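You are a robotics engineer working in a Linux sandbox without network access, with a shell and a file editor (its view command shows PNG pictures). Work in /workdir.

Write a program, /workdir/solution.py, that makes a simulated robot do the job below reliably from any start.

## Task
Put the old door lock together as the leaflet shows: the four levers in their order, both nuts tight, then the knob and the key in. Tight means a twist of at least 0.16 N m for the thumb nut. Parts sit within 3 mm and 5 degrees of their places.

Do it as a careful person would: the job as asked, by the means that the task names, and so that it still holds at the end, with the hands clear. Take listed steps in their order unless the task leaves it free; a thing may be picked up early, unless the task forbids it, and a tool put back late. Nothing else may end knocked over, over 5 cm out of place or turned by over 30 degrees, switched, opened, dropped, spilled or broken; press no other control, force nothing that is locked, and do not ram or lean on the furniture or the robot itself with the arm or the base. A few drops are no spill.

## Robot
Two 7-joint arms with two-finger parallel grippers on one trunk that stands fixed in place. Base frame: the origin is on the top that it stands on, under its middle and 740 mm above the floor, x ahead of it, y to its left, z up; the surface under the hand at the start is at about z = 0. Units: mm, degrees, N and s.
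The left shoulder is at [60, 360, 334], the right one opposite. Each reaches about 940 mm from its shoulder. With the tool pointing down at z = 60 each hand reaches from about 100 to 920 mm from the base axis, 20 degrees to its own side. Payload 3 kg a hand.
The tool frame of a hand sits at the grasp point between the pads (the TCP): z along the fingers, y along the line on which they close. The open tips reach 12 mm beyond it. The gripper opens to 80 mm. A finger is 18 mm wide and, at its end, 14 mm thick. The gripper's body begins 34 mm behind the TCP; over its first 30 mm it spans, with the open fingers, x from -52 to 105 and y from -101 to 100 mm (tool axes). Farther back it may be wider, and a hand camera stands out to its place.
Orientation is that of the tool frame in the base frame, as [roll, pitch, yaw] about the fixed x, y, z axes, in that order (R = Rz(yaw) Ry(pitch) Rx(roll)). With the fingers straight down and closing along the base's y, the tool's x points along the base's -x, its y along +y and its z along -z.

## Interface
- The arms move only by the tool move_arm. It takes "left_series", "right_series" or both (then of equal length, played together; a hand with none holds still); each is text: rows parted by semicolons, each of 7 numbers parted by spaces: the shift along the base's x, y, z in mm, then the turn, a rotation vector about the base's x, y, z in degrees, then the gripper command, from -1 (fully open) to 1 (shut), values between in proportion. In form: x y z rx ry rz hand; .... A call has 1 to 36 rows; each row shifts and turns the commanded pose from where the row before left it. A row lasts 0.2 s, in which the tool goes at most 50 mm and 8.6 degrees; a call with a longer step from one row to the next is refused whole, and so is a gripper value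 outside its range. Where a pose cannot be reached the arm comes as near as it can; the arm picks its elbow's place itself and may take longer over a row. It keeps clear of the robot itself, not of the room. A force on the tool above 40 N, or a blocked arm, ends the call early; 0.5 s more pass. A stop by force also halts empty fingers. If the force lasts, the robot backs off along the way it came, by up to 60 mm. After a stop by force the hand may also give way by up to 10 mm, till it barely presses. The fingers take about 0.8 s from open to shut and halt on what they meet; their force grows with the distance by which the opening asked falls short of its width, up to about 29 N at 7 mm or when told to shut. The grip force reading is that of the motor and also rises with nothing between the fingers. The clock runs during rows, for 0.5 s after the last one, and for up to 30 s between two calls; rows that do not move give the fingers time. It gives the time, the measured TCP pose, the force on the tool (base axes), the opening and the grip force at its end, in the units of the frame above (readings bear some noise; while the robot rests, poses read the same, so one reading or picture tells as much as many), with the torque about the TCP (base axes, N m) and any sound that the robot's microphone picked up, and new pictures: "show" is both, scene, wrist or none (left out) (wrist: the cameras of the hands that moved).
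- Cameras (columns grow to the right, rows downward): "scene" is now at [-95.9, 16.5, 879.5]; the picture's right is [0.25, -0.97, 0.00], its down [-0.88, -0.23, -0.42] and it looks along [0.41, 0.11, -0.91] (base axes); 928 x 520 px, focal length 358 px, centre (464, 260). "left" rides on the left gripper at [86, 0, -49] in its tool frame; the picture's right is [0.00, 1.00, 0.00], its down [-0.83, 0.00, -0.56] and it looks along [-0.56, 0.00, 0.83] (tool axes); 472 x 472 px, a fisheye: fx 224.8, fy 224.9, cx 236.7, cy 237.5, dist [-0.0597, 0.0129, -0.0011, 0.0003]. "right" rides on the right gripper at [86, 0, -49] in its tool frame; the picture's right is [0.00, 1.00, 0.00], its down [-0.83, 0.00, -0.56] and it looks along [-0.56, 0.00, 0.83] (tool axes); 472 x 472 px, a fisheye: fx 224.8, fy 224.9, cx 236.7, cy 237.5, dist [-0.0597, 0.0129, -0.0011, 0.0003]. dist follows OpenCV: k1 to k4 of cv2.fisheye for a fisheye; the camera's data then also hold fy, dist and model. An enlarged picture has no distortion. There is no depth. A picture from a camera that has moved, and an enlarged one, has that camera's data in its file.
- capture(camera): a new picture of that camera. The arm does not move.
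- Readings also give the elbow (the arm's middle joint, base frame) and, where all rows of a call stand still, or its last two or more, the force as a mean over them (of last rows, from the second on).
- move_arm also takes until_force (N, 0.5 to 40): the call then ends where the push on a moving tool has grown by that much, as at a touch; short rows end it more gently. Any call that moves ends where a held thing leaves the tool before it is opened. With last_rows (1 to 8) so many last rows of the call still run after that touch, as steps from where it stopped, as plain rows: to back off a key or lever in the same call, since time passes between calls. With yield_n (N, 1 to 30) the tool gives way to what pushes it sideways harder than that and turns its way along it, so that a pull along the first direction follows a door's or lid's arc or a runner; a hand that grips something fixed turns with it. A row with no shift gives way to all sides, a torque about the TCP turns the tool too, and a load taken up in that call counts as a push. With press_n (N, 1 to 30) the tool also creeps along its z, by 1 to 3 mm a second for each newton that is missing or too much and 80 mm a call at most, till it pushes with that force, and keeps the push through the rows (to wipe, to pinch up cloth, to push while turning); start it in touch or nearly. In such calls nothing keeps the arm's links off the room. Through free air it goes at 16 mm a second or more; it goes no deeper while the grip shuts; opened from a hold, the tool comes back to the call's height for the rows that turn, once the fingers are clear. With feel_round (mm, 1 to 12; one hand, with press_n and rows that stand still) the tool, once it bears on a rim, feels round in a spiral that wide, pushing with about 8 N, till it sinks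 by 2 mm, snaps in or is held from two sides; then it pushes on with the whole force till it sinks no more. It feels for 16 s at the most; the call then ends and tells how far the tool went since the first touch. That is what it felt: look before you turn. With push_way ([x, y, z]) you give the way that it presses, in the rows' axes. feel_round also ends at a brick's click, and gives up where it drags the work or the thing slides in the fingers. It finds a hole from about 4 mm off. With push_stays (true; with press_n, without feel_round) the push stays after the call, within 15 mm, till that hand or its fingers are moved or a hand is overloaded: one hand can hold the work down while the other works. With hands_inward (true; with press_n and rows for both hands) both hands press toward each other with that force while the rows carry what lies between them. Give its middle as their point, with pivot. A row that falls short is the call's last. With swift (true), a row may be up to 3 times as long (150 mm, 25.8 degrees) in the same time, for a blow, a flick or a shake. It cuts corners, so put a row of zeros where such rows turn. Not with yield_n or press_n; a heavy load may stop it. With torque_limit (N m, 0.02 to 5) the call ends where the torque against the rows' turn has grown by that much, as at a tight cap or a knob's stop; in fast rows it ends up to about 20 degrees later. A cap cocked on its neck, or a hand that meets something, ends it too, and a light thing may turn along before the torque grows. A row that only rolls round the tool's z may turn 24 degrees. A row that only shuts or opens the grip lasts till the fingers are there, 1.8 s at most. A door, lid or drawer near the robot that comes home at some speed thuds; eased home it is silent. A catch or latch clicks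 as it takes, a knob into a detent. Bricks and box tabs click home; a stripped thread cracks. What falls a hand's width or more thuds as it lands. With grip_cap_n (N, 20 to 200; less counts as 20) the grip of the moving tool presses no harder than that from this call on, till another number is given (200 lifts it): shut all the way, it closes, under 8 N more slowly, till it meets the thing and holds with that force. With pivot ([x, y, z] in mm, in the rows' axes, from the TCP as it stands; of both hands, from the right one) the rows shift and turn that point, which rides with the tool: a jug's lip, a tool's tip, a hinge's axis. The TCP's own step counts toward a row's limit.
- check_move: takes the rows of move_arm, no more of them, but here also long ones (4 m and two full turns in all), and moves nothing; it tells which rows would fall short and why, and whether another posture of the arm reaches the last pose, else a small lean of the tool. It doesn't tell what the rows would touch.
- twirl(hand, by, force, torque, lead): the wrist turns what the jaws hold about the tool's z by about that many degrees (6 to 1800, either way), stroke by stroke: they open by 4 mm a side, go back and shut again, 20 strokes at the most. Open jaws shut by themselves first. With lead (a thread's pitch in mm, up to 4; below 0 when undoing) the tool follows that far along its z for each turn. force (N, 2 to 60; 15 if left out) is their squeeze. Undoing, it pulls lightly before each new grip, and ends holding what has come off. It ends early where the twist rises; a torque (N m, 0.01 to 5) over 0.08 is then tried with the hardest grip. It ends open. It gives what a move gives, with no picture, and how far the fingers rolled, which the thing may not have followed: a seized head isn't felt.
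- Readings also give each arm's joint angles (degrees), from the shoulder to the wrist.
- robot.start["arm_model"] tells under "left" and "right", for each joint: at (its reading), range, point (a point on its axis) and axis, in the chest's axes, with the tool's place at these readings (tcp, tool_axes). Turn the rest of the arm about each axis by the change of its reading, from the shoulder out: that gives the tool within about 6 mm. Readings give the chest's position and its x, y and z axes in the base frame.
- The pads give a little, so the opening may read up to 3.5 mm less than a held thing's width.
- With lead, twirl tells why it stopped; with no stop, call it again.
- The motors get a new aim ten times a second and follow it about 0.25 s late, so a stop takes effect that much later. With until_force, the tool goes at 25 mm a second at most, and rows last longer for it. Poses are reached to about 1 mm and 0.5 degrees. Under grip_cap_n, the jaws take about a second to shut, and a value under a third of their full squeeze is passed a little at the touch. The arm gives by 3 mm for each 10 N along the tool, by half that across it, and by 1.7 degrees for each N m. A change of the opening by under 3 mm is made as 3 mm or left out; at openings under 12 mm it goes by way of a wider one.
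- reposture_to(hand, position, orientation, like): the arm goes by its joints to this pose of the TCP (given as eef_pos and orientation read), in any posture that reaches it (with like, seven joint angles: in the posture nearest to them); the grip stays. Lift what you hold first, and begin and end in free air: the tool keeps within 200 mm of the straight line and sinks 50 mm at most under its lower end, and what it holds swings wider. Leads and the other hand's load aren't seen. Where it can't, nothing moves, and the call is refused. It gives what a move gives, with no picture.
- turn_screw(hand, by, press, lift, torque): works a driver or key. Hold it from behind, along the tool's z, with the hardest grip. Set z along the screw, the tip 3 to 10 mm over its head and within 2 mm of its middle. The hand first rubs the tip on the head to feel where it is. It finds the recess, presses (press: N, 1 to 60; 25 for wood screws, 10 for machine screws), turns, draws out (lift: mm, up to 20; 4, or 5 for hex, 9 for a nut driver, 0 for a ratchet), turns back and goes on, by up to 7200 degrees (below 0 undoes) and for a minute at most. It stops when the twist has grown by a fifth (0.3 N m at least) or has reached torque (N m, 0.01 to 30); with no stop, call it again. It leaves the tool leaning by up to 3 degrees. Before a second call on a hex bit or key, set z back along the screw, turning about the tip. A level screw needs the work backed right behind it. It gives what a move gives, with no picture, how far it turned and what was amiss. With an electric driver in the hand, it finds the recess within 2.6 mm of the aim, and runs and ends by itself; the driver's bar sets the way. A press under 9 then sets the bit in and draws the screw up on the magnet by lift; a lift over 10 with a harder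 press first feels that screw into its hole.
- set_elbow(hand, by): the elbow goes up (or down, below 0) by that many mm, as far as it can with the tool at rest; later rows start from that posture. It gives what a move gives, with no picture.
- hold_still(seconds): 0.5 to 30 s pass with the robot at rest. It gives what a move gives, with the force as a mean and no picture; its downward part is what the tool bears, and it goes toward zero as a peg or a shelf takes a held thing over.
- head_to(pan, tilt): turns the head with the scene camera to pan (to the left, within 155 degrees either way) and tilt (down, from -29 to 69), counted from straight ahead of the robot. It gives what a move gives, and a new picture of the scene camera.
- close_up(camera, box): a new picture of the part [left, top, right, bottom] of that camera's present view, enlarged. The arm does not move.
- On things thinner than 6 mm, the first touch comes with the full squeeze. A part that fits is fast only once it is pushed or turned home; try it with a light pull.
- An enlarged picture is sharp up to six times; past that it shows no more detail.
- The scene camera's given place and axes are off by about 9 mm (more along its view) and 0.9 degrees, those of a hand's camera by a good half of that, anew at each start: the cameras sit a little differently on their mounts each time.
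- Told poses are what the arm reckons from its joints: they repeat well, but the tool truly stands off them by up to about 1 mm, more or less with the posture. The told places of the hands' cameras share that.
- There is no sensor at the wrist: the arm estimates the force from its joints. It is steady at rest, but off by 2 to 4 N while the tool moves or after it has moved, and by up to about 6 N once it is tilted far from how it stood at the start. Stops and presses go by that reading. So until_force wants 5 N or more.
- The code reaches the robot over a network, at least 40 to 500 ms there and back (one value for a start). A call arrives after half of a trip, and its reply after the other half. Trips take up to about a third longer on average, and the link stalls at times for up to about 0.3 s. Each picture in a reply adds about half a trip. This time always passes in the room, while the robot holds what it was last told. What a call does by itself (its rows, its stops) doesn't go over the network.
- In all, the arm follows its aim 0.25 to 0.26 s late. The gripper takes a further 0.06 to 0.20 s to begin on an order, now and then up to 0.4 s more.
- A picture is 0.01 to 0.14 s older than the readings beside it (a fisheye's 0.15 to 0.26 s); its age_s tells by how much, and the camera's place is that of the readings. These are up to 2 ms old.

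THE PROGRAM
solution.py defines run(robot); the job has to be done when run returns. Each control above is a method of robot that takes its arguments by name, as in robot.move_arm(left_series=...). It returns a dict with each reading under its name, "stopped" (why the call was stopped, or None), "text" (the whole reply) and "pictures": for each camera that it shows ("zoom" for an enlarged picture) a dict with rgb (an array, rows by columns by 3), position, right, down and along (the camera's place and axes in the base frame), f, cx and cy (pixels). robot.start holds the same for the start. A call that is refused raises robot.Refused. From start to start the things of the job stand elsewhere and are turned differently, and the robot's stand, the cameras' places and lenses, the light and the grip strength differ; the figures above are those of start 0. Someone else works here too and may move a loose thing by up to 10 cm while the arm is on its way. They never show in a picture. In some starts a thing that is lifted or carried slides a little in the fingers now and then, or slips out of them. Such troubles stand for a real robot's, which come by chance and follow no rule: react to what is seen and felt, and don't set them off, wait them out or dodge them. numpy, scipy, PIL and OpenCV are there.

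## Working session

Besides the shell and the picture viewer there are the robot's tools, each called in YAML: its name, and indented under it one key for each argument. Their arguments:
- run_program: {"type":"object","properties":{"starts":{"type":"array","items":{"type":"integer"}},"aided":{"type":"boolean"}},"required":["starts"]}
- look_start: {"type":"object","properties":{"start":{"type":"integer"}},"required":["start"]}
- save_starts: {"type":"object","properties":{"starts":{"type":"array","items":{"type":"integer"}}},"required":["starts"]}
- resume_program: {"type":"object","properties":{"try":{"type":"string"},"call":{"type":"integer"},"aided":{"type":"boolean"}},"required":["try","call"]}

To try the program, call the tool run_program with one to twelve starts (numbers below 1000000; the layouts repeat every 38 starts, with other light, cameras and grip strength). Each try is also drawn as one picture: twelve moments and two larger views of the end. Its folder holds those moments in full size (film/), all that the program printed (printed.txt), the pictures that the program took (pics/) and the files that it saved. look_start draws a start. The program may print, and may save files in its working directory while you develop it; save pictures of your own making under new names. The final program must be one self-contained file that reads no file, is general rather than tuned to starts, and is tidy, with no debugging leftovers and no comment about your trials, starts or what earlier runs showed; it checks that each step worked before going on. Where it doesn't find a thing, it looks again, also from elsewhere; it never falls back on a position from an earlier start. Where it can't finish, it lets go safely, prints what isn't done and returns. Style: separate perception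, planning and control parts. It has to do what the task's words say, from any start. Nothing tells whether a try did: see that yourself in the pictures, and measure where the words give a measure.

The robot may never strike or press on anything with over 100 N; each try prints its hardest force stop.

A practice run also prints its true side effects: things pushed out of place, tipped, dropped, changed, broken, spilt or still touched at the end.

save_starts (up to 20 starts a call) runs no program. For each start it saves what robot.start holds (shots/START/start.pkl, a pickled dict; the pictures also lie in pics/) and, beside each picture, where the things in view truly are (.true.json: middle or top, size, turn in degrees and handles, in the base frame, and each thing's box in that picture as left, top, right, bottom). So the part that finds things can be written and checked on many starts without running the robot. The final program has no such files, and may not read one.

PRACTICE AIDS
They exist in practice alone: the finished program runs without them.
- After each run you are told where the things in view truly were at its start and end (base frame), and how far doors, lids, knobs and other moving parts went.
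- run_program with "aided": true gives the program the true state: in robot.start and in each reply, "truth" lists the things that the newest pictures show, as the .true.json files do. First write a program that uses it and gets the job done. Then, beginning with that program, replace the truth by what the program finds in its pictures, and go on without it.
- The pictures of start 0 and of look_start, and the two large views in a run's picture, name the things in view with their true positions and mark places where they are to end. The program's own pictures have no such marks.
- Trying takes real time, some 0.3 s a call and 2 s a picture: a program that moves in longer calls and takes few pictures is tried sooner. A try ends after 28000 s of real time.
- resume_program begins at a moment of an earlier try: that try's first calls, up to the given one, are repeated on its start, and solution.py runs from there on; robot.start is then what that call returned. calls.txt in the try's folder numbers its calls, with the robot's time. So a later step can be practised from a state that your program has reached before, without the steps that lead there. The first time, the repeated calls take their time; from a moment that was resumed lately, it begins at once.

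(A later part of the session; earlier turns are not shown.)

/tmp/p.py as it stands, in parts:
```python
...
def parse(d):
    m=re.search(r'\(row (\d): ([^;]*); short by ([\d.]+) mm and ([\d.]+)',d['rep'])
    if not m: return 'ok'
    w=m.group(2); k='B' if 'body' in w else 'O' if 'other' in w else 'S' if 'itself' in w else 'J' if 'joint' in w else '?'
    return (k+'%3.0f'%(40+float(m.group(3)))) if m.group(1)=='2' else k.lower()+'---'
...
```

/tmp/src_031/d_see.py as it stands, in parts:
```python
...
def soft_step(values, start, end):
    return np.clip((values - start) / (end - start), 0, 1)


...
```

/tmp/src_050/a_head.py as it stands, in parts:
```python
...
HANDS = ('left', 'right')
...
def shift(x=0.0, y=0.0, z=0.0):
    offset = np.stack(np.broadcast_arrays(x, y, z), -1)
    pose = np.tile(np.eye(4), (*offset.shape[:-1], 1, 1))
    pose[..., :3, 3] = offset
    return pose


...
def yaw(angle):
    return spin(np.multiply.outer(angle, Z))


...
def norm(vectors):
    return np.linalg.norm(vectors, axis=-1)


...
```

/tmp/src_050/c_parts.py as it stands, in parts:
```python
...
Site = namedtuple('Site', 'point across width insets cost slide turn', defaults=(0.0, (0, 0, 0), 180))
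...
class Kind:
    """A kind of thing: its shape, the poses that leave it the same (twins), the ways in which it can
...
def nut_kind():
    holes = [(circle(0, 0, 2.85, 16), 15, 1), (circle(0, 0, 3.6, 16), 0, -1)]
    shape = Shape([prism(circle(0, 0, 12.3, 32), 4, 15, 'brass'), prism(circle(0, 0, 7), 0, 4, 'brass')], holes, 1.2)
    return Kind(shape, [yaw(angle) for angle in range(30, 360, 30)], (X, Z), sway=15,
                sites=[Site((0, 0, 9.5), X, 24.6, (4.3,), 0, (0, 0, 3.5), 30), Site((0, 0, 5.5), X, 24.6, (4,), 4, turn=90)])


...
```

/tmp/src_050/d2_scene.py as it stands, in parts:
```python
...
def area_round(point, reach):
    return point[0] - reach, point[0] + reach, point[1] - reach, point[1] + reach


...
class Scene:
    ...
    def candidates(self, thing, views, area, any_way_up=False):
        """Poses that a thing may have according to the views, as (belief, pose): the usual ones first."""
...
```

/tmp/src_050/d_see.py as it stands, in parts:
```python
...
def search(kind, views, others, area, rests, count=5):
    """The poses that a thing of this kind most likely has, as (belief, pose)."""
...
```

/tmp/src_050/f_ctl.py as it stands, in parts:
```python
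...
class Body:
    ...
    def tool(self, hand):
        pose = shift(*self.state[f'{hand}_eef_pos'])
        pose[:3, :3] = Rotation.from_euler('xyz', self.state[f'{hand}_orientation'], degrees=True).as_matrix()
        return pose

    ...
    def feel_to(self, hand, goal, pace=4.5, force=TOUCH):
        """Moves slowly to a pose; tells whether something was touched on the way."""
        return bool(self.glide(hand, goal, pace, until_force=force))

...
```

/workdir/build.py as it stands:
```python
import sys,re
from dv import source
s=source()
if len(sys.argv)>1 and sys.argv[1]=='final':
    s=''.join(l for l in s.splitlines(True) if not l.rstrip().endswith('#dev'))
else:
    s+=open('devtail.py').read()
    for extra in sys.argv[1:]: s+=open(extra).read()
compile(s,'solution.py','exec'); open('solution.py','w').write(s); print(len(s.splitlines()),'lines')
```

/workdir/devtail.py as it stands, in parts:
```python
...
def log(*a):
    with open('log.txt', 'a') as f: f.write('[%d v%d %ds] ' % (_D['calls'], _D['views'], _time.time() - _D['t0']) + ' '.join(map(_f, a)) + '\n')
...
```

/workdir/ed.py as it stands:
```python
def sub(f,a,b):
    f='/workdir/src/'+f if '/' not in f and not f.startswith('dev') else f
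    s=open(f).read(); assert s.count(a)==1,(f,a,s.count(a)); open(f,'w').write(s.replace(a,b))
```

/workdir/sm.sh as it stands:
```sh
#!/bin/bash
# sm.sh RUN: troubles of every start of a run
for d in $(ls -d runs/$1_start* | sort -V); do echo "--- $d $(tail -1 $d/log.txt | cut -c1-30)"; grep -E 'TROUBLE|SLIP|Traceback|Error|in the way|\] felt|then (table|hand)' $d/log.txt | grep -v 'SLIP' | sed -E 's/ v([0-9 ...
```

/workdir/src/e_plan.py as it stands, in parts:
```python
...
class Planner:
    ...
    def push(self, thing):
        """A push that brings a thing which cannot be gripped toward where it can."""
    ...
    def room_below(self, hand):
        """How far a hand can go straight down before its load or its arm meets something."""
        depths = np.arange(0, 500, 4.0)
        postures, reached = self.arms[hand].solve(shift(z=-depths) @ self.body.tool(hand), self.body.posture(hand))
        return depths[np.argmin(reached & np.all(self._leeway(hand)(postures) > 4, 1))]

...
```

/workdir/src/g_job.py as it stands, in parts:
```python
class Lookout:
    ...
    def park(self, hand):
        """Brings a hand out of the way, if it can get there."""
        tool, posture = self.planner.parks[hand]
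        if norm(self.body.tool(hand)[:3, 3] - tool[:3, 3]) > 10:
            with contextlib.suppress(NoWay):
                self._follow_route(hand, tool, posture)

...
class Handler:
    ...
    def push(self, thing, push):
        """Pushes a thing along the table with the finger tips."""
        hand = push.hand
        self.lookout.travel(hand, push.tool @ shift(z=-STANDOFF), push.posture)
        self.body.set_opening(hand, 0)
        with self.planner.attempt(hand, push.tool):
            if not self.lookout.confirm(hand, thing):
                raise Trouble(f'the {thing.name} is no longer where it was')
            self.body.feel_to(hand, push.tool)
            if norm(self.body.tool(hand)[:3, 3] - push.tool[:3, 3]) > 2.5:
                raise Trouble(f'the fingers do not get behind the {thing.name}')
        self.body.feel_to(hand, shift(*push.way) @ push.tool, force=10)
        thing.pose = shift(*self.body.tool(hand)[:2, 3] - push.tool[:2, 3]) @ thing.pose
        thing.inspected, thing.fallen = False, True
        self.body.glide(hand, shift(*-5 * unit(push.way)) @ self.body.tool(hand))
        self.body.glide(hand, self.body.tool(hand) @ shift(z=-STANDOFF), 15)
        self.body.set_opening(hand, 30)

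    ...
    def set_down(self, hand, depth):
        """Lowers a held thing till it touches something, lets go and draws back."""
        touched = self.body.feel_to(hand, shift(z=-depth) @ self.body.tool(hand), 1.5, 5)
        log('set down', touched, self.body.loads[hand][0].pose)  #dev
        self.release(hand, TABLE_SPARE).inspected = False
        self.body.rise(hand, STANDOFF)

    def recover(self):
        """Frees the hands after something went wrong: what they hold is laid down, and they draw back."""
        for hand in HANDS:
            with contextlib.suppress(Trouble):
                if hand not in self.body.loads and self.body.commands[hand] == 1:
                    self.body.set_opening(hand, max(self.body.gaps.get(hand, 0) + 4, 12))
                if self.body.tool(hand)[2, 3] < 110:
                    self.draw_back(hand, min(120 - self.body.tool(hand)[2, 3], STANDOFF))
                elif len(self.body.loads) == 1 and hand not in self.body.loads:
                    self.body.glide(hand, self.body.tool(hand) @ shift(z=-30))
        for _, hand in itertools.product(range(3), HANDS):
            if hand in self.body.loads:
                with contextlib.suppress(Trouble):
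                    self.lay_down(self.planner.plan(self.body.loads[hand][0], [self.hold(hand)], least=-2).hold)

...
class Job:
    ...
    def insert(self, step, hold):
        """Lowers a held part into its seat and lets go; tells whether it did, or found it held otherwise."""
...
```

```bash
cd /workdir; sed -n 250,540p src/d_see.py
```

```text
        return ratings[:, 0]
    maps = view.edges_within(max(1, round(blur * view.focal / np.median(depth[within]))))
    eyes = np.einsum('nji,nj->ni', poses[within, :3, :3], view.eye - middles[within])
    aspects = np.round(3 * unit(eyes)).astype(int) @ [1, 8, 64]
    grain = 2 ** np.round(np.log2(np.median(depth[within]) / 4))
    for aspect in np.unique(aspects):
        group = within[aspects == aspect]
        seen, skin = samples_seen(shape, tuple(np.round(eyes[aspects == aspect].mean(0) / grain) * grain))
        points = np.concatenate([shape.points[seen], shape.points[seen] + shape.tangents[seen], shape.skin[skin]])
        on_edge, ahead, on_skin = np.split(view.project(carry(poses[group], points))[0], [48, 96], axis=1)
        run = ahead - on_edge
        layers = np.round(np.arctan2(run[..., 1], run[..., 0]) / np.pi * view.DIRECTIONS).astype(int) % view.DIRECTIONS
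        ratings[group, 0] = np.where(view.inside(on_edge), view.look_up(maps, on_edge, layers), 0.3).mean(1)
        for material in set(shape.skin_materials[skin]):
            spots = on_skin[:, shape.skin_materials[skin] == material]
            alike = np.where(view.inside(spots), view.look_up(view.colours[material], spots), 0.5)
            ratings[group, 1] += alike.sum(1) / len(skin)
    return merit(*ratings.T)


def belief(shape, pose, views, others):
    """How well the views from the two best places bear out a pose; one that shows little of it counts less."""
    scores = {}
    for view in views:
        score, shown = support(shape, pose, view, others)
        if shown > 0.25:
            place = tuple(np.round(view.tool[:3, 3]))
            scores[place] = max(scores.get(place, 0), score * soft_step(shown, -0.2, 0.6))
    return np.mean(sorted(scores.values())[-2:]) if scores else 0.0


def sunk_into(shape, pose, others):
    """Whether a shape in this pose would be deep in the table or in other things."""
    points = carry(pose, thinned(shape.skin - 1.2 * shape.skin_normals, 60))
    inside = points[:, 2] < -4
    for thing in others:
        inside |= thing.shape.distance(carry(inverse(thing.pose), points)) < -0.5
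    return inside.mean() > 0.2


def variants(pose, frame, steps):
    """The pose after each of some steps (shift and turn) that are given in a frame."""
    return frame @ shift(*steps[:, :3].T) @ spin(steps[:, 3:]) @ inverse(frame) @ pose


def distinct(shape, poses, ratings, count, apart):
    """The best rated poses, leaving out those that lie close to a better one."""
    order = np.argsort(-ratings)[:3000]
    marks = carry(poses[order], thinned(shape.corners, 8))
    chosen, left = [], np.arange(len(order))
    while len(left) and len(chosen) < count:
        chosen.append(order[left[0]])
        left = left[norm(marks[left] - marks[left[0]]).max(1) > apart]
    return chosen


def telling_points(shape, rest):
    """A few points on top of a lying shape whose colours set it off from wood, the most telling first."""
    skin = shape.skin_seen(carry(inverse(rest), 1000 * Z))
    skin = skin[shape.skin_materials[skin] != 'wood']
    if not len(skin):
        return []
    points, materials = carry(rest, shape.skin[skin]), shape.skin_materials[skin]
    main = 'brass' if np.mean(materials == 'brass') > 0.2 else max(set(materials), key=list(materials).count)
    chosen = [np.argmin(norm(points - points[materials == main].mean(0)) + 1000 * (materials != main))]
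    middles = 0.85 * points + 0.15 * points.mean(0)
    while len(chosen) < 7:
        chosen.append(norm(points[:, None] - points[chosen]).min(1).argmax())
    chosen[1:] = [norm(points - middles[k]).argmin() for k in chosen[1:]]
    return [(points[k], materials[k]) for k in chosen]


def guesses(kind, view, others, area, rests, step):
    """Poses within an area (x0, x1, y0, y1) in which the view shows the kind's colours."""
    cells = lattice(np.arange(*area[:2], step), np.arange(*area[2:], step), [0])
    angles = np.linspace(0, kind.period, int(np.radians(kind.period) * kind.shape.radius / step) + 1, endpoint=False)
    turns = np.array([yaw(angle) for angle in angles])
    found, likelihoods = [], []
    for rest in rests:
        marks = telling_points(kind.shape, rest) or [(carry(rest, kind.shape.middle), 'wood')]
        anchor, material = marks[0]
        pixels = view.project(cells + anchor * Z)[0]
        spots = cells[view.inside(pixels) & (view.look_up(view.colours[material], pixels) > 0.65)]
        spots = spots[view.shows(spots + (anchor[2] + 2) * Z, others)]
        turned = turns if np.allclose(rest[2, 2], 1) else np.concatenate(
            [yaw(angle) @ turns for angle in range(0, 360, kind.period)])
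        turned = turned @ shift(*-anchor[:2]) @ rest
        likely = np.zeros((len(spots), len(turned)))
        for point, material in marks:
            pixels = view.project(spots[:, None] + carry(turned @ inverse(rest), point))[0]
            likely += np.where(view.inside(pixels), view.look_up(view.colours[material], pixels), 0.5) / len(marks)
        spot, turn = np.nonzero(likely > 0.5)
        best = np.argsort(-likely[spot, turn])[:40000]
        poses = turned[turn[best]]
        poses[:, :3, 3] += spots[spot[best]]
        found.append(poses)
        likelihoods.append(likely[spot[best], turn[best]])
    return np.concatenate(found)[np.argsort(-np.concatenate(likelihoods))[:40000]]


def polished(kind, pose, view, views, others, step):
    """The poses that a guess from one view leads to, when it is made to fit that view and then all views."""
    shape = kind.shape
    fine = np.linspace(-0.8, 0.8, 5) * step
    poses = variants(pose, shift(*carry(pose, shape.middle)),
                     lattice(fine, fine, [0], [0], [0], np.degrees(fine / shape.radius)))
    pose = poses[rough_ratings(shape, poses, view, step / 3).argmax()]
    if kind.loose:
        sight = unit(view.eye - carry(pose, shape.middle))
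        poses = np.array([shift(*sight * by) @ pose for by in np.arange(-20, 36, 1.5) / max(sight[2], 0.5)])
        poses = poses[carry(poses, shape.corners)[..., 2].min(1) > -3]
        pose = poses[sum(rough_ratings(shape, poses, other, step / 3) for other in views).argmax()]
    poses = [pose]
    if kind.leans:
        frame = shift(*carry(pose, shape.middle)) @ yaw(heading(pose))
        tilted = np.concatenate([shift(*sight * by) @ variants(pose, frame, lattice(
            [0], [0], [0], range(-30, 31, 10), range(-20, 21, 4), [0])) for by in range(-12, 13, 3)])
        poses.append(tilted[sum(rough_ratings(shape, tilted, other, step / 3) for other in views).argmax()])
    return [fit(shape, pose, views, others, kind.slack, step) for pose in poses]


def search(kind, views, others, area, rests, count=5):
    """The poses that a thing of this kind most likely has, as (belief, pose)."""
    step = np.clip(kind.shape.radius / 13, 2.5, 12)
    poses, ratings, sources = [], [], []
    for view in views:
        guessed = guesses(kind, view, others, area, shift(z=kind.height) @ np.array(rests), step)
        rated = rough_ratings(kind.shape, guessed, view, 0.6 * step)
        for k in distinct(kind.shape, guessed, rated, 2 * count, 3 * step):
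            if not sunk_into(kind.shape, guessed[k], others):
                poses.append(guessed[k])
                ratings.append(rated[k])
                sources.append(view)
    found = []
    for k in distinct(kind.shape, np.array(poses), np.array(ratings), count, 2 * step) if poses else ():
        near = [view for view in views
                if view is sources[k] or view.inside(view.project(carry(poses[k], kind.shape.middle))[0])]
        found += [(belief(kind.shape, pose, near, others), pose)
                  for pose in polished(kind, poses[k], sources[k], near, others, step)
                  if not sunk_into(kind.shape, pose, others)]
    return found


class Relief:
    """How high the table and the things on it reach round an area."""
    CELL = 3.0

    def __init__(self, things, area):
        self.corner = np.array(area[::2]) - 100.0
        self.size = ((np.array(area[1::2]) + 100 - self.corner) / self.CELL).astype(int)
        heights = np.zeros(self.size, np.float32)
        for thing in things:
            points = carry(thing.pose, thing.shape.cloud)
            points = points[points[:, 2] < 70]
            np.maximum.at(heights, self._cells(points), points[:, 2])
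        self.most, self.least = cv2.dilate(heights, np.ones((5, 5))), cv2.erode(heights, np.ones((5, 5)))

    def _cells(self, points):
        return tuple(np.moveaxis(np.clip((points[..., :2] - self.corner) // self.CELL, 0, self.size - 1).astype(int), -1, 0))

    def misfit(self, shape, poses):
        """How far a shape in each pose would float, or be sunk in."""
        points = carry(poses, np.concatenate([thinned(shape.corners, 16), thinned(shape.cloud, 24)]))
        cells, heights = self._cells(points), points[..., 2]
        return np.maximum((heights - self.most[cells]).min(1), (self.least[cells] - heights).max(1)).clip(0)


def search_fallen(kind, views, others, area):
    """The same for a thing that may lie any way up, on or against anything."""
    shape, relief, random = kind.shape, Relief(others, area), np.random.default_rng(0)
    step, seeds = np.clip(shape.radius / 10, 3, 7), []
    for view, height in itertools.product(views, np.arange(0, relief.most.max() + 6, 12)):
        for rests in np.array_split(kind.tumbles, len(kind.tumbles) // 12 + 1):
            poses = guesses(kind, view, others, area, shift(z=height) @ rests, step)
            poses = poses[relief.misfit(shape, poses) < 7][:12000]
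            seeds.append(poses[distinct(shape, poses, rough_ratings(shape, poses, view, 0.7 * step), 40, 2 * step)])
    poses = np.concatenate(seeds) if seeds else []
    for count, spread in ((1200, 1.0), (400, 0.8), (200, 0.6), (100, 0.4), (50, 0.3), (25, 0.2)) if len(poses) else ():
        def rated(poses):
            ratings = np.sort([rough_ratings(shape, poses, view, 0.7 * step * spread) for view in views], 0)
            return ratings[-2:].mean(0) - 0.02 * relief.misfit(shape, poses)

        poses = poses[distinct(shape, poses, rated(poses), count, 2 * step * spread)]
        steps = random.normal(size=(24000 // count, 6)) * spread * [step, step, 5, 10, 10, 10]
        steps[0] = 0
        tried = np.array([variants(pose, shift(*carry(pose, shape.middle)), steps) for pose in poses])
        poses = tried[np.arange(len(poses)), rated(tried.reshape(-1, 4, 4)).reshape(len(poses), -1).argmax(1)]
    fits = [fit(shape, pose, views, others, kind.slack, 2) for pose in poses[:14]]
    return [(belief(shape, pose, views, others) - 0.02 * relief.misfit(shape, pose[None])[0], pose)
            for pose in fits if not sunk_into(shape, pose, others)]


def best_fit(shape, pose, views, others, frame, slack, steps, blur):
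    """The best of fits that start from the pose itself and from its most promising variants."""
    poses = variants(pose, frame, steps)
    ratings = sum(rough_ratings(shape, poses, view, blur) for view in views)
    starts = [(pose, 1.0, 1.04)] + [(poses[k], 1.5 * blur, 1.0) for k in distinct(shape, poses, ratings, 2, 2 * blur)]
    fits = [(fit(shape, start, views, others, slack, reach, frame), favour) for start, reach, favour in starts]
    return max(((favour * belief(shape, pose, views, others), pose) for pose, favour in fits), key=lambda item: item[0])


def table_extent(views, others):
    """The rectangle (x0, x1, y0, y1) round the table top: where the views show the tint of the wood ahead."""
    xs, ys = np.arange(-200, 1000, 10), np.arange(-1000, 1001, 10)
    cells = lattice(xs, ys, [0])
    ahead = np.all(np.abs(cells[:, :2] - [300, 0]) < [200, 400], 1)
    alike, seen = np.zeros((2, len(cells)))
    for view in views:
        pixels, shown = view.project(cells)[0], view.shows(cells, others)
        tint = 255 * view.look_up(np.dstack(tints(view.rgb, 2)[1:]), pixels)
        sample = shown & ahead & (view.look_up(view.colours['wood'], pixels) > 0.5)
        if sample.sum() > 300:
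            alike += shown & (norm(tint - np.median(tint[sample], 0)) < 0.11)
            seen += shown
    gain = ((alike - 0.25 * seen) / np.maximum(seen, 1)).reshape(len(xs), len(ys))

    def best_run(values):
        sums = np.concatenate([[0], np.cumsum(values)])
        return slice(*np.unravel_index(np.triu(sums - sums[:, None]).argmax(), (len(sums),) * 2))

    columns = best_run(gain[(xs > 100) & (xs < 500)].sum(0))
    rows = best_run(gain[:, columns].sum(1))
    return (*xs[rows][[0, -1]], *ys[columns][[0, -1]])


def find_leaflet(views, area, others):
    """The leaflet's pose, by where paper borders on wood along its front sheet; and how clearly it does."""
    foot = [(x, 0, 0, -1) for x in np.linspace(-195, 195, 12)]
    sides = [(side * 210, up, side, 0) for side in (1, -1) for up in np.linspace(20, 130, 6)]
    border = np.array(foot + sides)
    pose, ranges = yaw(-90), [np.arange(*area[:2], 20), np.arange(*area[2:], 20), range(-40, 41, 5)]
    for gap in (16, 7, 3):
        poses = np.array([yaw(angle) @ shift(*-pose[:3, 3]) @ pose for angle in ranges[2]])
        places = pose[:3, 3] + lattice(*ranges[:2], [0])
        contrast, seen = np.zeros((2, len(places), len(poses), len(border)), np.float32)
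        for view in views:
            paper, wood = view.colours['paper'], view.colours['wood']
            shown = view.open_pixels(others)
            for k, turned in enumerate(poses):
                inner, outer = (view.project(places[:, None] + carry(turned @ LEAFLET_FACE, raised(
                    border[:, :2] + side * gap * border[:, 2:], 0)))[0] for side in (-1, 1))
                both = view.look_up(shown, inner) * view.look_up(shown, outer)
                contrast[:, k] += both * view.look_up(paper, inner) * view.look_up(wood, outer)
                seen[:, k] += both
        ratings = (contrast / (seen + 0.3)).mean(-1)
        place, turn = np.unravel_index(ratings.argmax(), ratings.shape)
        pose = shift(*places[place]) @ poses[turn]
        ranges = [np.linspace(-1.5, 1.5, 9) * gap] * 2 + [np.linspace(-0.4, 0.4, 9) * gap]
    return min(2 * ratings.max(), 1), pose


def find_pads(view):
    """Where a view shows its own hand's shut pads, in the camera's frame; or None."""
    view.blinds, span = [], np.linspace(-5, 5, 11)
    score, pose = best_fit(SHUT_PADS, view.tool, [view], [], view.tool, (3, 3, 3, 0.3, 0.3, 0.3),
                           lattice(span, span, span, [0], [0], [0]), 0.8)
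    log('pads', score, step_between(np.eye(4), inverse(view.tool) @ pose))  #dev
    return carry(inverse(view.pose), pose[:3, 3]) if score > 0.55 else None


def calibrate(cameras, sightings, pose, pads):
    """Corrects the cameras' mounts so that their sightings (view, pose) of a level thing agree,
    and so that each sees its hand's pads where they are."""
    relative = [(view, inverse(view.pose) @ seen) for view, seen in sightings]

    def unpack(values):
        thing, *mounts = values.reshape(-1, 6)
        return nudged(pose, thing), {camera: nudged(np.eye(4), mount) for camera, mount in zip(cameras, mounts)}

    def misfit(values):
        thing, corrections = unpack(values)
        mounts = {camera: camera.told @ correction for camera, correction in corrections.items()}
        misses = [step_between(thing, view.tool @ mounts[view.camera] @ seen) / [0.3, 0.3, 0.4, 0.15, 0.2, 0.12]
                  for view, seen in relative]
        misses += [carry(mounts[camera], seen) / [0.3, 0.08, 0.3]
                   for camera, seen in zip(cameras, pads) if seen is not None]
        slack = [30, 30, 0.3, 0.1, 0.1, 5] + [6, 6, 6, 0.7, 0.7, 0.7] * len(cameras)
        return np.concatenate([*misses, values / slack])

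    pose, corrections = unpack(least_squares(misfit, np.zeros(6 + 6 * len(cameras)), loss='soft_l1').x)
    for camera, correction in corrections.items():
        camera.correction = correction
    return pose
```

```bash
cd /workdir; python3 build.py final; awk 'length>120{print FILENAME":"FNR": "length}' src/*.py | while read l; do f=${l%%:*}; n=$(echo $l | cut -d: -f2); sed -n ${n}p $f | grep -v '#dev$' | sed "s|^|$f:$n:|"; done; python3 - <<'E'
import ast,re,collections
s=open('solution.py').read(); t=ast.parse(s)
names=collections.Counter(re.findall(r'[A-Za-z_]\w*',s))
for n in ast.walk(t):
    if isinstance(n,(ast.FunctionDef,ast.ClassDef)) and names[n.name]<2: print('unused',n.name)
    if isinstance(n,ast.Name) and isinstance(n.ctx,ast.Store) and names[n.id]<2: print('unused var',n.id)
    if isinstance(n,ast.Attribute) and isinstance(n.ctx,ast.Store) and names[n.attr]<2: print('unused attr',n.attr)
for f in ast.walk(t):
    if isinstance(f,ast.FunctionDef):
        loads={n.id for n in ast.walk(f) if isinstance(n,ast.Name) and isinstance(n.ctx,ast.Load)}
        st={n.id for n in ast.walk(f) if isinstance(n,ast.Name) and isinstance(n.ctx,ast.Store)}|{a.arg for a in f.args.args}
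        u=st-loads-{'_','self'}
        if u: print(f.name,u)
E
python3 -m pyflakes solution.py 2>&1 | head
```

```text
2680 lines
src/c_parts.py:132:            if (len(self.rests) > 1 or self.leans or height < -0.6) and all(norm(self.twins[1:, :3, :3] @ down - other).min(initial=2) > 0.25 for other in downs):
src/c_parts.py:264:                sites=[Site((0, 0, 9.5), X, 24.6, (4.3,), 0, (0, 0, 3.5), 30), Site((0, 0, 5.5), X, 24.6, (4,), 4, turn=90)])
src/d2_scene.py:92:            yield [(0.93 * score, pose) for score, pose in search(kind, views, others, area, kind.rests[1:] + kind.leans, 6)]
src/d2_scene.py:113:        for more in self.candidates(thing, views, area_round(thing.middle, shape.radius + 20)) if thing.kind.loose else ():
src/d_see.py:408:        return tuple(np.moveaxis(np.clip((points[..., :2] - self.corner) // self.CELL, 0, self.size - 1).astype(int), -1, 0))
src/e_plan.py:370:        costs = norm((places - [400, 0]) * [1, 0.7]) / 100 + 4 * soft_step(free, 70, 10) + np.where(free < 10, np.inf, 0)
src/e_plan.py:516:        tools = np.array([shift(*(up * Z - (edge + more) * ahead)) @ tool for more, up in ((5, 100), (-10, 140), (-40, 170))])
src/g_job.py:297:        """Lays a held thing on the table; tells whether it did, or found the place taken or the thing held otherwise."""
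unused __getitem__
set_down {'touched'}
python3.13: No module named pyflakes
```

```bash
cd /workdir; cat > /tmp/e.py <<'E'
import sys,re; sys.path.insert(0,'/workdir')
from ed import sub
sub('c_parts.py','''            if (len(self.rests) > 1 or self.leans or height < -0.6) and all(norm(self.twins[1:, :3, :3] @ down - other).min(initial=2) > 0.25 for other in downs):
''','''            new = all(norm(self.twins[1:, :3, :3] @ down - other).min(initial=2) > 0.25 for other in downs)
            if new and (len(self.rests) > 1 or self.leans or height < -0.6):
''')
sub('c_parts.py','''    return Kind(shape, [yaw(angle) for angle in range(30, 360, 30)], (X, Z), sway=15,
                sites=[Site((0, 0, 9.5), X, 24.6, (4.3,), 0, (0, 0, 3.5), 30), Site((0, 0, 5.5), X, 24.6, (4,), 4, turn=90)])
''','''    sites = [Site((0, 0, 9.5), X, 24.6, (4.3,), 0, (0, 0, 3.5), 30), Site((0, 0, 5.5), X, 24.6, (4,), 4, turn=90)]
    return Kind(shape, [yaw(angle) for angle in range(30, 360, 30)], (X, Z), sway=15, sites=sites)
''')
sub('d2_scene.py','''            yield [(0.93 * score, pose) for score, pose in search(kind, views, others, area, kind.rests[1:] + kind.leans, 6)]
''','''            unusual = kind.rests[1:] + kind.leans
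            yield [(0.93 * score, pose) for score, pose in search(kind, views, others, area, unusual, 6)]
''')
sub('d2_scene.py','''        for more in self.candidates(thing, views, area_round(thing.middle, shape.radius + 20)) if thing.kind.loose else ():
            found += more
''','''        if thing.kind.loose:
            found += sum(self.candidates(thing, views, area_round(thing.middle, shape.radius + 20)), [])
''')
sub('d_see.py','''        return tuple(np.moveaxis(np.clip((points[..., :2] - self.corner) // self.CELL, 0, self.size - 1).astype(int), -1, 0))
''','''        cells = np.clip((points[..., :2] - self.corner) // self.CELL, 0, self.size - 1).astype(int)
        return tuple(np.moveaxis(cells, -1, 0))
''')
sub('e_plan.py','''        costs = norm((places - [400, 0]) * [1, 0.7]) / 100 + 4 * soft_step(free, 70, 10) + np.where(free < 10, np.inf, 0)
''','''        costs = np.where(free < 10, np.inf, norm((places - [400, 0]) * [1, 0.7]) / 100 + 4 * soft_step(free, 70, 10))
''')
sub('e_plan.py','''        tools = np.array([shift(*(up * Z - (edge + more) * ahead)) @ tool for more, up in ((5, 100), (-10, 140), (-40, 170))])
''','''        tools = np.array([shift(*(up * Z - (edge + more) * ahead)) @ tool
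                          for more, up in ((5, 100), (-10, 140), (-40, 170))])
''')
sub('g_job.py','''"""Lays a held thing on the table; tells whether it did, or found the place taken or the thing held otherwise."""''','''"""Lays a held thing down; tells whether it did, or found the place taken or the thing held otherwise."""''')
sub('g_job.py','''        touched = self.body.feel_to(hand, shift(z=-depth) @ self.body.tool(hand), 1.5, 5)
        log('set down', touched, self.body.loads[hand][0].pose)  #dev
''','''        self.body.feel_to(hand, shift(z=-depth) @ self.body.tool(hand), 1.5, 5)
        log('set down', self.body.loads[hand][0].pose)  #dev
''')
sub('g_job.py','''            with contextlib.suppress(Trouble):
                self.set_down(hand, self.planner.room_below(hand) + 8)
        for hand in HANDS * 2:
            self.lookout.park(hand)
''','''            with contextlib.suppress(Trouble):
                self.set_down(hand, self.planner.room_below(hand) + 8)
        for hand in HANDS * 2:
            with contextlib.suppress(Trouble):
                self.lookout.park(hand)
''')
sub('g_job.py','''        hand = push.hand
''','''        hand = push.hand
        log('PUSH', thing.name, push.tool, push.way)  #dev
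''')
E
python3 /tmp/e.py; python3 build.py
```

```text
2788 lines
```

run_program:
  starts: [26,27,28,31,32,33]
  aided: true

```text
start 26: the program ran to its end; ended at 1627 s after 618 calls; force stops 0; side effects: none; picture: runs/052_start26/film.png
truly, at the start (base frame, mm): dead bolt middle [259.0, -231.0, 11.0], turned 140.0 degrees; brass lock lever middle [312.0, 332.0, 16.0], turned 3.0 degrees; steel lock lever middle [318.0, 232.0, 16.0], turned 3.0 degrees; copper lock lever middle [309.0, 382.0, 16.0], turned 3.0 degrees; black lock lever middle [315.0, 282.0, 16.0], turned 3.0 degrees; latch bolt middle [214.0, -11.0, 6.0], turned -111.0 degrees; brass follower middle [123.0, 37.0, 11.0], turned -94.0 degrees; lock cover middle [227.0, -321.0, 9.0], turned 108.0 degrees; white door knob middle [529.0, -344.0, 33.0], turned -98.0 degrees; iron door key middle [392.0, -350.0, 43.0], turned -84.0 degrees; thumb nut middle [462.0, -380.0, 8.0], turned 155.0 degrees; thumb nut middle [164.0, -73.0, 8.0], turned -57.0 degrees; leaflet middle [602.0, 43.0, 133.0], turned -92.0 degrees; lock case middle [350.0, -50.0, 30.0], turned -90.0 degrees; knob block middle [387.0, -302.0, 13.0], turned -84.0 degrees; lock parts board middle [319.0, 257.0, 8.0], turned -87.0 degrees
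truly, at the end (base frame, mm): dead bolt middle [329.0, -12.0, 24.0], turned -90.0 degrees; brass lock lever middle [329.0, -31.0, 20.0], turned -91.0 degrees; steel lock lever middle [329.0, -30.0, 23.0], turned -90.0 degrees; copper lock lever middle [329.0, -31.0, 25.0], turned -90.0 degrees; black lock lever middle [329.0, -30.0, 28.0], turned -90.0 degrees; latch bolt middle [375.0, -34.0, 22.0], turned -90.0 degrees; lock cover middle [350.0, -50.0, 43.0], turned -90.0 degrees; white door knob middle [351.0, -90.0, 53.0], turned 180.0 degrees; iron door key middle [356.0, -20.0, 55.0], turned -87.0 degrees; thumb nut middle [356.0, 8.0, 45.0], turned -55.0 degrees; thumb nut middle [316.0, -106.0, 45.0], turned 117.0 degrees

start 27: the program ran to its end; ended at 1494 s after 589 calls; force stops 0; side effects: none; picture: runs/052_start27/film.png
truly, at the start (base frame, mm): dead bolt middle [332.0, 173.0, 26.0], turned 73.0 degrees; brass lock lever middle [396.0, 380.0, 16.0], turned -23.0 degrees; steel lock lever middle [357.0, 287.0, 16.0], turned -23.0 degrees; copper lock lever middle [415.0, 426.0, 16.0], turned -23.0 degrees; black lock lever middle [376.0, 333.0, 16.0], turned -23.0 degrees; latch bolt middle [294.0, 399.0, 11.0], turned 162.0 degrees; brass follower middle [197.0, 14.0, 11.0], turned 120.0 degrees; lock cover middle [179.0, -194.0, 9.0], turned -138.0 degrees; white door knob middle [205.0, -339.0, 33.0], turned -142.0 degrees; iron door key middle [481.0, -317.0, 43.0], turned -101.0 degrees; thumb nut middle [392.0, -263.0, 8.0], turned 171.0 degrees; thumb nut middle [412.0, -175.0, 8.0], turned 73.0 degrees; leaflet middle [634.0, 63.0, 133.0], turned -96.0 degrees; lock parts board middle [368.0, 310.0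, 8.0], turned -113.0 degrees; knob block middle [490.0, -270.0, 13.0], turned -101.0 degrees; lock case middle [350.0, 0.0, 30.0], turned -90.0 degrees
truly, at the end (base frame, mm): dead bolt middle [328.0, 37.0, 24.0], turned -90.0 degrees; brass lock lever middle [328.0, 19.0, 20.0], turned -90.0 degrees; steel lock lever middle [329.0, 19.0, 23.0], turned -91.0 degrees; copper lock lever middle [329.0, 19.0, 25.0], turned -92.0 degrees; black lock lever middle [328.0, 19.0, 28.0], turned -90.0 degrees; latch bolt middle [375.0, 16.0, 22.0], turned -90.0 degrees; brass follower middle [350.0, -40.0, 27.0], turned -89.0 degrees; lock cover middle [351.0, 0.0, 43.0], turned -90.0 degrees; white door knob middle [350.0, -40.0, 53.0], turned 180.0 degrees; iron door key middle [356.0, 28.0, 54.0], turned -91.0 degrees; thumb nut middle [317.0, -56.0, 45.0], turned -153.0 degrees; thumb nut middle [356.0, 58.0, 45.0], turned 84.0 degrees

start 28: the program ran to its end; ended at 1469 s after 608 calls; force stops 0; side effects: none; picture: runs/052_start28/film.png
truly, at the start (base frame, mm): dead bolt middle [447.0, 224.0, 8.0], turned -177.0 degrees; brass lock lever middle [244.0, 296.0, 16.0], turned -5.0 degrees; steel lock lever middle [235.0, 197.0, 16.0], turned -5.0 degrees; copper lock lever middle [248.0, 346.0, 16.0], turned -5.0 degrees; black lock lever middle [239.0, 246.0, 16.0], turned -5.0 degrees; latch bolt middle [425.0, -36.0, 6.0], turned -88.0 degrees; brass follower middle [106.0, -29.0, 11.0], turned 2.0 degrees; lock cover middle [209.0, -364.0, 9.0], turned -173.0 degrees; white door knob middle [458.0, -526.0, 33.0], turned 148.0 degrees; iron door key middle [364.0, -351.0, 43.0], turned -102.0 degrees; thumb nut middle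 [520.0, -419.0, 8.0], turned -35.0 degrees; thumb nut middle [303.0, -595.0, 8.0], turned 96.0 degrees; leaflet middle [595.0, -59.0, 133.0], turned -94.0 degrees; knob block middle [374.0, -303.0, 13.0], turned -102.0 degrees; lock case middle [300.0, -100.0, 30.0], turned -90.0 degrees; lock parts board middle [239.0, 221.0, 8.0], turned -95.0 degrees
truly, at the end (base frame, mm): dead bolt middle [277.0, -63.0, 24.0], turned -90.0 degrees; brass lock lever middle [277.0, -82.0, 20.0], turned -90.0 degrees; steel lock lever middle [277.0, -82.0, 23.0], turned -90.0 degrees; copper lock lever middle [277.0, -82.0, 25.0], turned -89.0 degrees; black lock lever middle [277.0, -82.0, 28.0], turned -90.0 degrees; latch bolt middle [324.0, -86.0, 22.0], turned -90.0 degrees; lock cover middle [300.0, -101.0, 43.0], turned -90.0 degrees; white door knob middle [300.0, -141.0, 53.0], turned 180.0 degrees; iron door key middle [304.0, -73.0, 54.0], turned -90.0 degrees; thumb nut middle [305.0, -43.0, 45.0], turned 50.0 degrees; thumb nut middle [266.0, -156.0, 45.0], turned -154.0 degrees

start 31: the program ran to its end; ended at 1427 s after 580 calls; force stops 0; side effects: none; picture: runs/052_start31/film.png
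truly, at the start (base frame, mm): dead bolt middle [376.0, 401.0, 23.0], turned 136.0 degrees; brass lock lever middle [326.0, 579.0, 16.0], turned 8.0 degrees; steel lock lever middle [340.0, 480.0, 16.0], turned 8.0 degrees; copper lock lever middle [319.0, 629.0, 16.0], turned 8.0 degrees; black lock lever middle [333.0, 530.0, 16.0], turned 8.0 degrees; latch bolt middle [293.0, 676.0, 17.0], turned 99.0 degrees; brass follower middle [195.0, 225.0, 11.0], turned 162.0 degrees; lock cover middle [85.0, 142.0, 9.0], turned -6.0 degrees; white door knob middle [519.0, -90.0, 33.0], turned 63.0 degrees; iron door key middle [321.0, -66.0, 43.0], turned -105.0 degrees; thumb nut middle [125.0, -92.0, 8.0], turned 175.0 degrees; thumb nut middle [587.0, -64.0, 8.0], turned 134.0 degrees; lock parts board middle [338.0, 505.0, 8.0], turned -82.0 degrees; leaflet middle [611.0, 328.0, 133.0], turned -96.0 degrees; knob block middle [333.0, -19.0, 13.0], turned -105.0 degrees; lock case middle [350.0, 200.0, 30.0], turned -90.0 degrees
truly, at the end (base frame, mm): dead bolt middle [328.0, 238.0, 24.0], turned -90.0 degrees; brass lock lever middle [328.0, 219.0, 20.0], turned -91.0 degrees; steel lock lever middle [327.0, 219.0, 23.0], turned -89.0 degrees; copper lock lever middle [328.0, 219.0, 25.0], turned -88.0 degrees; black lock lever middle [328.0, 219.0, 28.0], turned -89.0 degrees; latch bolt middle [373.0, 216.0, 22.0], turned -90.0 degrees; brass follower middle [349.0, 160.0, 27.0], turned -91.0 degrees; lock cover middle [349.0, 201.0, 43.0], turned -90.0 degrees; white door knob middle [349.0, 161.0, 53.0], turned 89.0 degrees; iron door key middle [356.0, 230.0, 55.0], turned -91.0 degrees; thumb nut middle [315.0, 145.0, 45.0], turned 33.0 degrees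; thumb nut middle [356.0, 258.0, 45.0], turned -169.0 degrees

start 32: the program ran to its end; ended at 1773 s after 646 calls; force stops 0; side effects: none; picture: runs/052_start32/film.png
truly, at the start (base frame, mm): dead bolt middle [173.0, -6.0, 8.0], turned -109.0 degrees; brass lock lever middle [388.0, 345.0, 16.0], turned -8.0 degrees; steel lock lever middle [375.0, 246.0, 16.0], turned -8.0 degrees; copper lock lever middle [395.0, 394.0, 16.0], turned -8.0 degrees; black lock lever middle [381.0, 295.0, 16.0], turned -8.0 degrees; latch bolt middle [286.0, 145.0, 6.0], turned 81.0 degrees; brass follower middle [542.0, 207.0, 11.0], turned -47.0 degrees; lock cover middle [181.0, -246.0, 9.0], turned -175.0 degrees; white door knob middle [435.0, -208.0, 33.0], turned 102.0 degrees; iron door key middle [366.0, -397.0, 43.0], turned -94.0 degrees; thumb nut middle [329.0, -218.0, 8.0], turned 133.0 degrees; thumb nut middle [600.0, -327.0, 8.0], turned -159.0 degrees; leaflet middle [602.0, -53.0, 133.0], turned -86.0 degrees; lock parts board middle [380.0, 270.0, 8.0], turned -98.0 degrees; knob block middle [369.0, -349.0, 13.0], turned -94.0 degrees; lock case middle [350.0, -50.0, 30.0], turned -90.0 degrees
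truly, at the end (base frame, mm): dead bolt middle [327.0, -12.0, 24.0], turned -89.0 degrees; brass lock lever middle [327.0, -31.0, 20.0], turned -90.0 degrees; steel lock lever middle [328.0, -31.0, 23.0], turned -90.0 degrees; copper lock lever middle [327.0, -30.0, 25.0], turned -90.0 degrees; black lock lever middle [327.0, -30.0, 28.0], turned -90.0 degrees; latch bolt middle [373.0, -36.0, 22.0], turned -90.0 degrees; brass follower middle [349.0, -90.0, 27.0], turned -90.0 degrees; lock cover middle [349.0, -50.0, 43.0], turned -90.0 degrees; white door knob middle [349.0, -90.0, 53.0], turned 180.0 degrees; iron door key middle [354.0, -23.0, 54.0], turned -90.0 degrees; thumb nut middle [355.0, 8.0, 45.0], turned 61.0 degrees; thumb nut middle [315.0, -106.0, 45.0], turned -135.0 degrees

start 33: the program ran to its end; ended at 2253 s after 1012 calls; force stops 0; side effects: none; picture: runs/052_start33/film.png
truly, at the start (base frame, mm): dead bolt middle [481.0, 256.0, 8.0], turned 72.0 degrees; brass lock lever middle [333.0, 282.0, 16.0], turned 0.0 degrees; steel lock lever middle [332.0, 181.0, 16.0], turned 0.0 degrees; copper lock lever middle [333.0, 332.0, 16.0], turned 0.0 degrees; black lock lever middle [335.0, 233.0, 16.0], turned -3.0 degrees; latch bolt middle [364.0, 211.0, 14.0], turned 160.0 degrees; brass follower middle [96.0, 53.0, 11.0], turned -4.0 degrees; lock cover middle [151.0, -497.0, 9.0], turned 11.0 degrees; white door knob middle [355.0, -437.0, 33.0], turned -3.0 degrees; iron door key middle [308.0, -417.0, 43.0], turned -86.0 degrees; thumb nut middle [180.0, -104.0, 8.0], turned -102.0 degrees; thumb nut middle [362.0, -255.0, 8.0], turned 68.0 degrees; leaflet middle [550.0, -195.0, 133.0], turned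 -90.0 degrees; lock case middle [350.0, -100.0, 30.0], turned -90.0 degrees; knob block middle [305.0, -369.0, 13.0], turned -86.0 degrees; lock parts board middle [335.0, 207.0, 8.0], turned -90.0 degrees
truly, at the end (base frame, mm): dead bolt middle [328.0, -62.0, 24.0], turned -90.0 degrees; brass lock lever middle [328.0, -82.0, 20.0], turned -90.0 degrees; steel lock lever middle [327.0, -81.0, 23.0], turned -90.0 degrees; copper lock lever middle [327.0, -81.0, 25.0], turned -90.0 degrees; black lock lever middle [327.0, -81.0, 28.0], turned -90.0 degrees; latch bolt middle [505.0, 144.0, 6.0], turned -115.0 degrees; brass follower middle [349.0, -140.0, 27.0], turned 89.0 degrees; lock cover middle [151.0, -497.0, 9.0], turned 11.0 degrees; white door knob middle [355.0, -437.0, 33.0], turned -3.0 degrees; iron door key middle [308.0, -417.0, 43.0], turned -86.0 degrees; thumb nut middle [180.0, -104.0, 8.0], turned -102.0 degrees; thumb nut middle [362.0, -255.0, 8.0], turned 68.0 degrees
Stopped, because the latch does not come to its place (the latch slipped out of the fingers). Not done: latch, cover, first nut, second nut, knob, key.
```

```bash
cd /workdir; export OPENBLAS_NUM_THREADS=1; ./sm.sh 052 | cut -c1-170 | head -70; python3 fin.py 052
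```

```text
--- runs/052_start26 [618 v213 2355s] ===== end (51
[130 v57] ! the dead bolt is no longer where it was ;[414 v154] ! the cover slipped out of the fingers ;

--- runs/052_start27 [588 v193 2219s] ===== end (46
[277 v99] felt [-0.44 0.15 1.72 0.08 -0.39 -0.56] [1.3, -0.2, 0.9];[394 v138] ! the first nut is no longer where it was ;[502 v167] then table;

--- runs/052_start28 [605 v198 2286s] ===== end (48
[311 v113] then table;[329 v119] ! the latch is no longer where it was ;[470 v162] then table;[516 v173] felt [-1.52 1.28 6.91 -0.39 -0.04 0. ] [1.0, 0.5, -0.9];

--- runs/052_start31 [580 v190 2244s] ===== end (54
[158 v63] felt [ 0.59 0.96 0.38 -0.31 0.03 0.09] [-0.1, 0.1, 1.7];[225 v83] in the way latch;[229 v84] ! the latch is no longer where it was ;[234 v86] in the way latch;[

--- runs/052_start32 [645 v211 2471s] ===== end (50
[134 v58] ! the dead bolt slipped out of the fingers ;[266 v96] felt [-0.05 0.75 2.03 -0.07 0.19 -0.22] [0.8, 0.8, -1.5];[357 v125] ! there is no way to grip the latch ;[

--- runs/052_start33 [1012 v364 2536s] ===== end (5
[250 v92] in the way latch;[268 v94] ! the latch slipped out of the fingers ;[285 v99] then hand;[371 v127] then table;[389 v133] ! the latch is no longer where it was ;[

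052_start26 dea 0/0/0 bra 0/-1/0 ste 1/0/0 cop 0/0/0 bla 1/0/0 lat 0/0/0 fol 0/-1/0 cov 1/0/0 kno 0/0/0 key 2/3/3 [45.0, 45.0]
052_start27 dea 1/0/0 bra 0/0/0 ste 1/-1/0 cop 1/-2/0 bla 0/0/0 lat 1/0/0 fol 0/1/0 cov 1/0/0 kno 0/0/0 key 1/-1/0 [45.0, 45.0]
052_start28 dea 1/0/0 bra 1/0/0 ste 1/0/0 cop 1/1/0 bla 1/0/0 lat 1/0/0 fol 0/0/0 cov 0/0/0 kno 0/0/0 key 1/0/0 [45.0, 45.0]
052_start31 dea 0/0/0 bra 0/-1/0 ste 1/1/0 cop 0/2/0 bla 0/1/0 lat 1/0/0 fol 1/-1/0 cov 1/0/0 kno 1/-1/0 key 2/-1/3! [45.0, 45.0]
052_start32 dea 0/1/0 bra 0/0/0 ste 1/0/0 cop 1/0/0 bla 1/0/0 lat 2/0/0 fol 0/0/0 cov 0/0/0 kno 0/0/0 key 1/0/0 [45.0, 45.0]
052_start33 dea 1/0/0 bra 1/0/0 ste 0/0/0 cop 0/0/0 bla 0/0/180! lat 468/0/0! fol 0/-1/0 cov 445/11/0! kno 298/-3/0! key 348/4/0! [8.0, 8.0]
```

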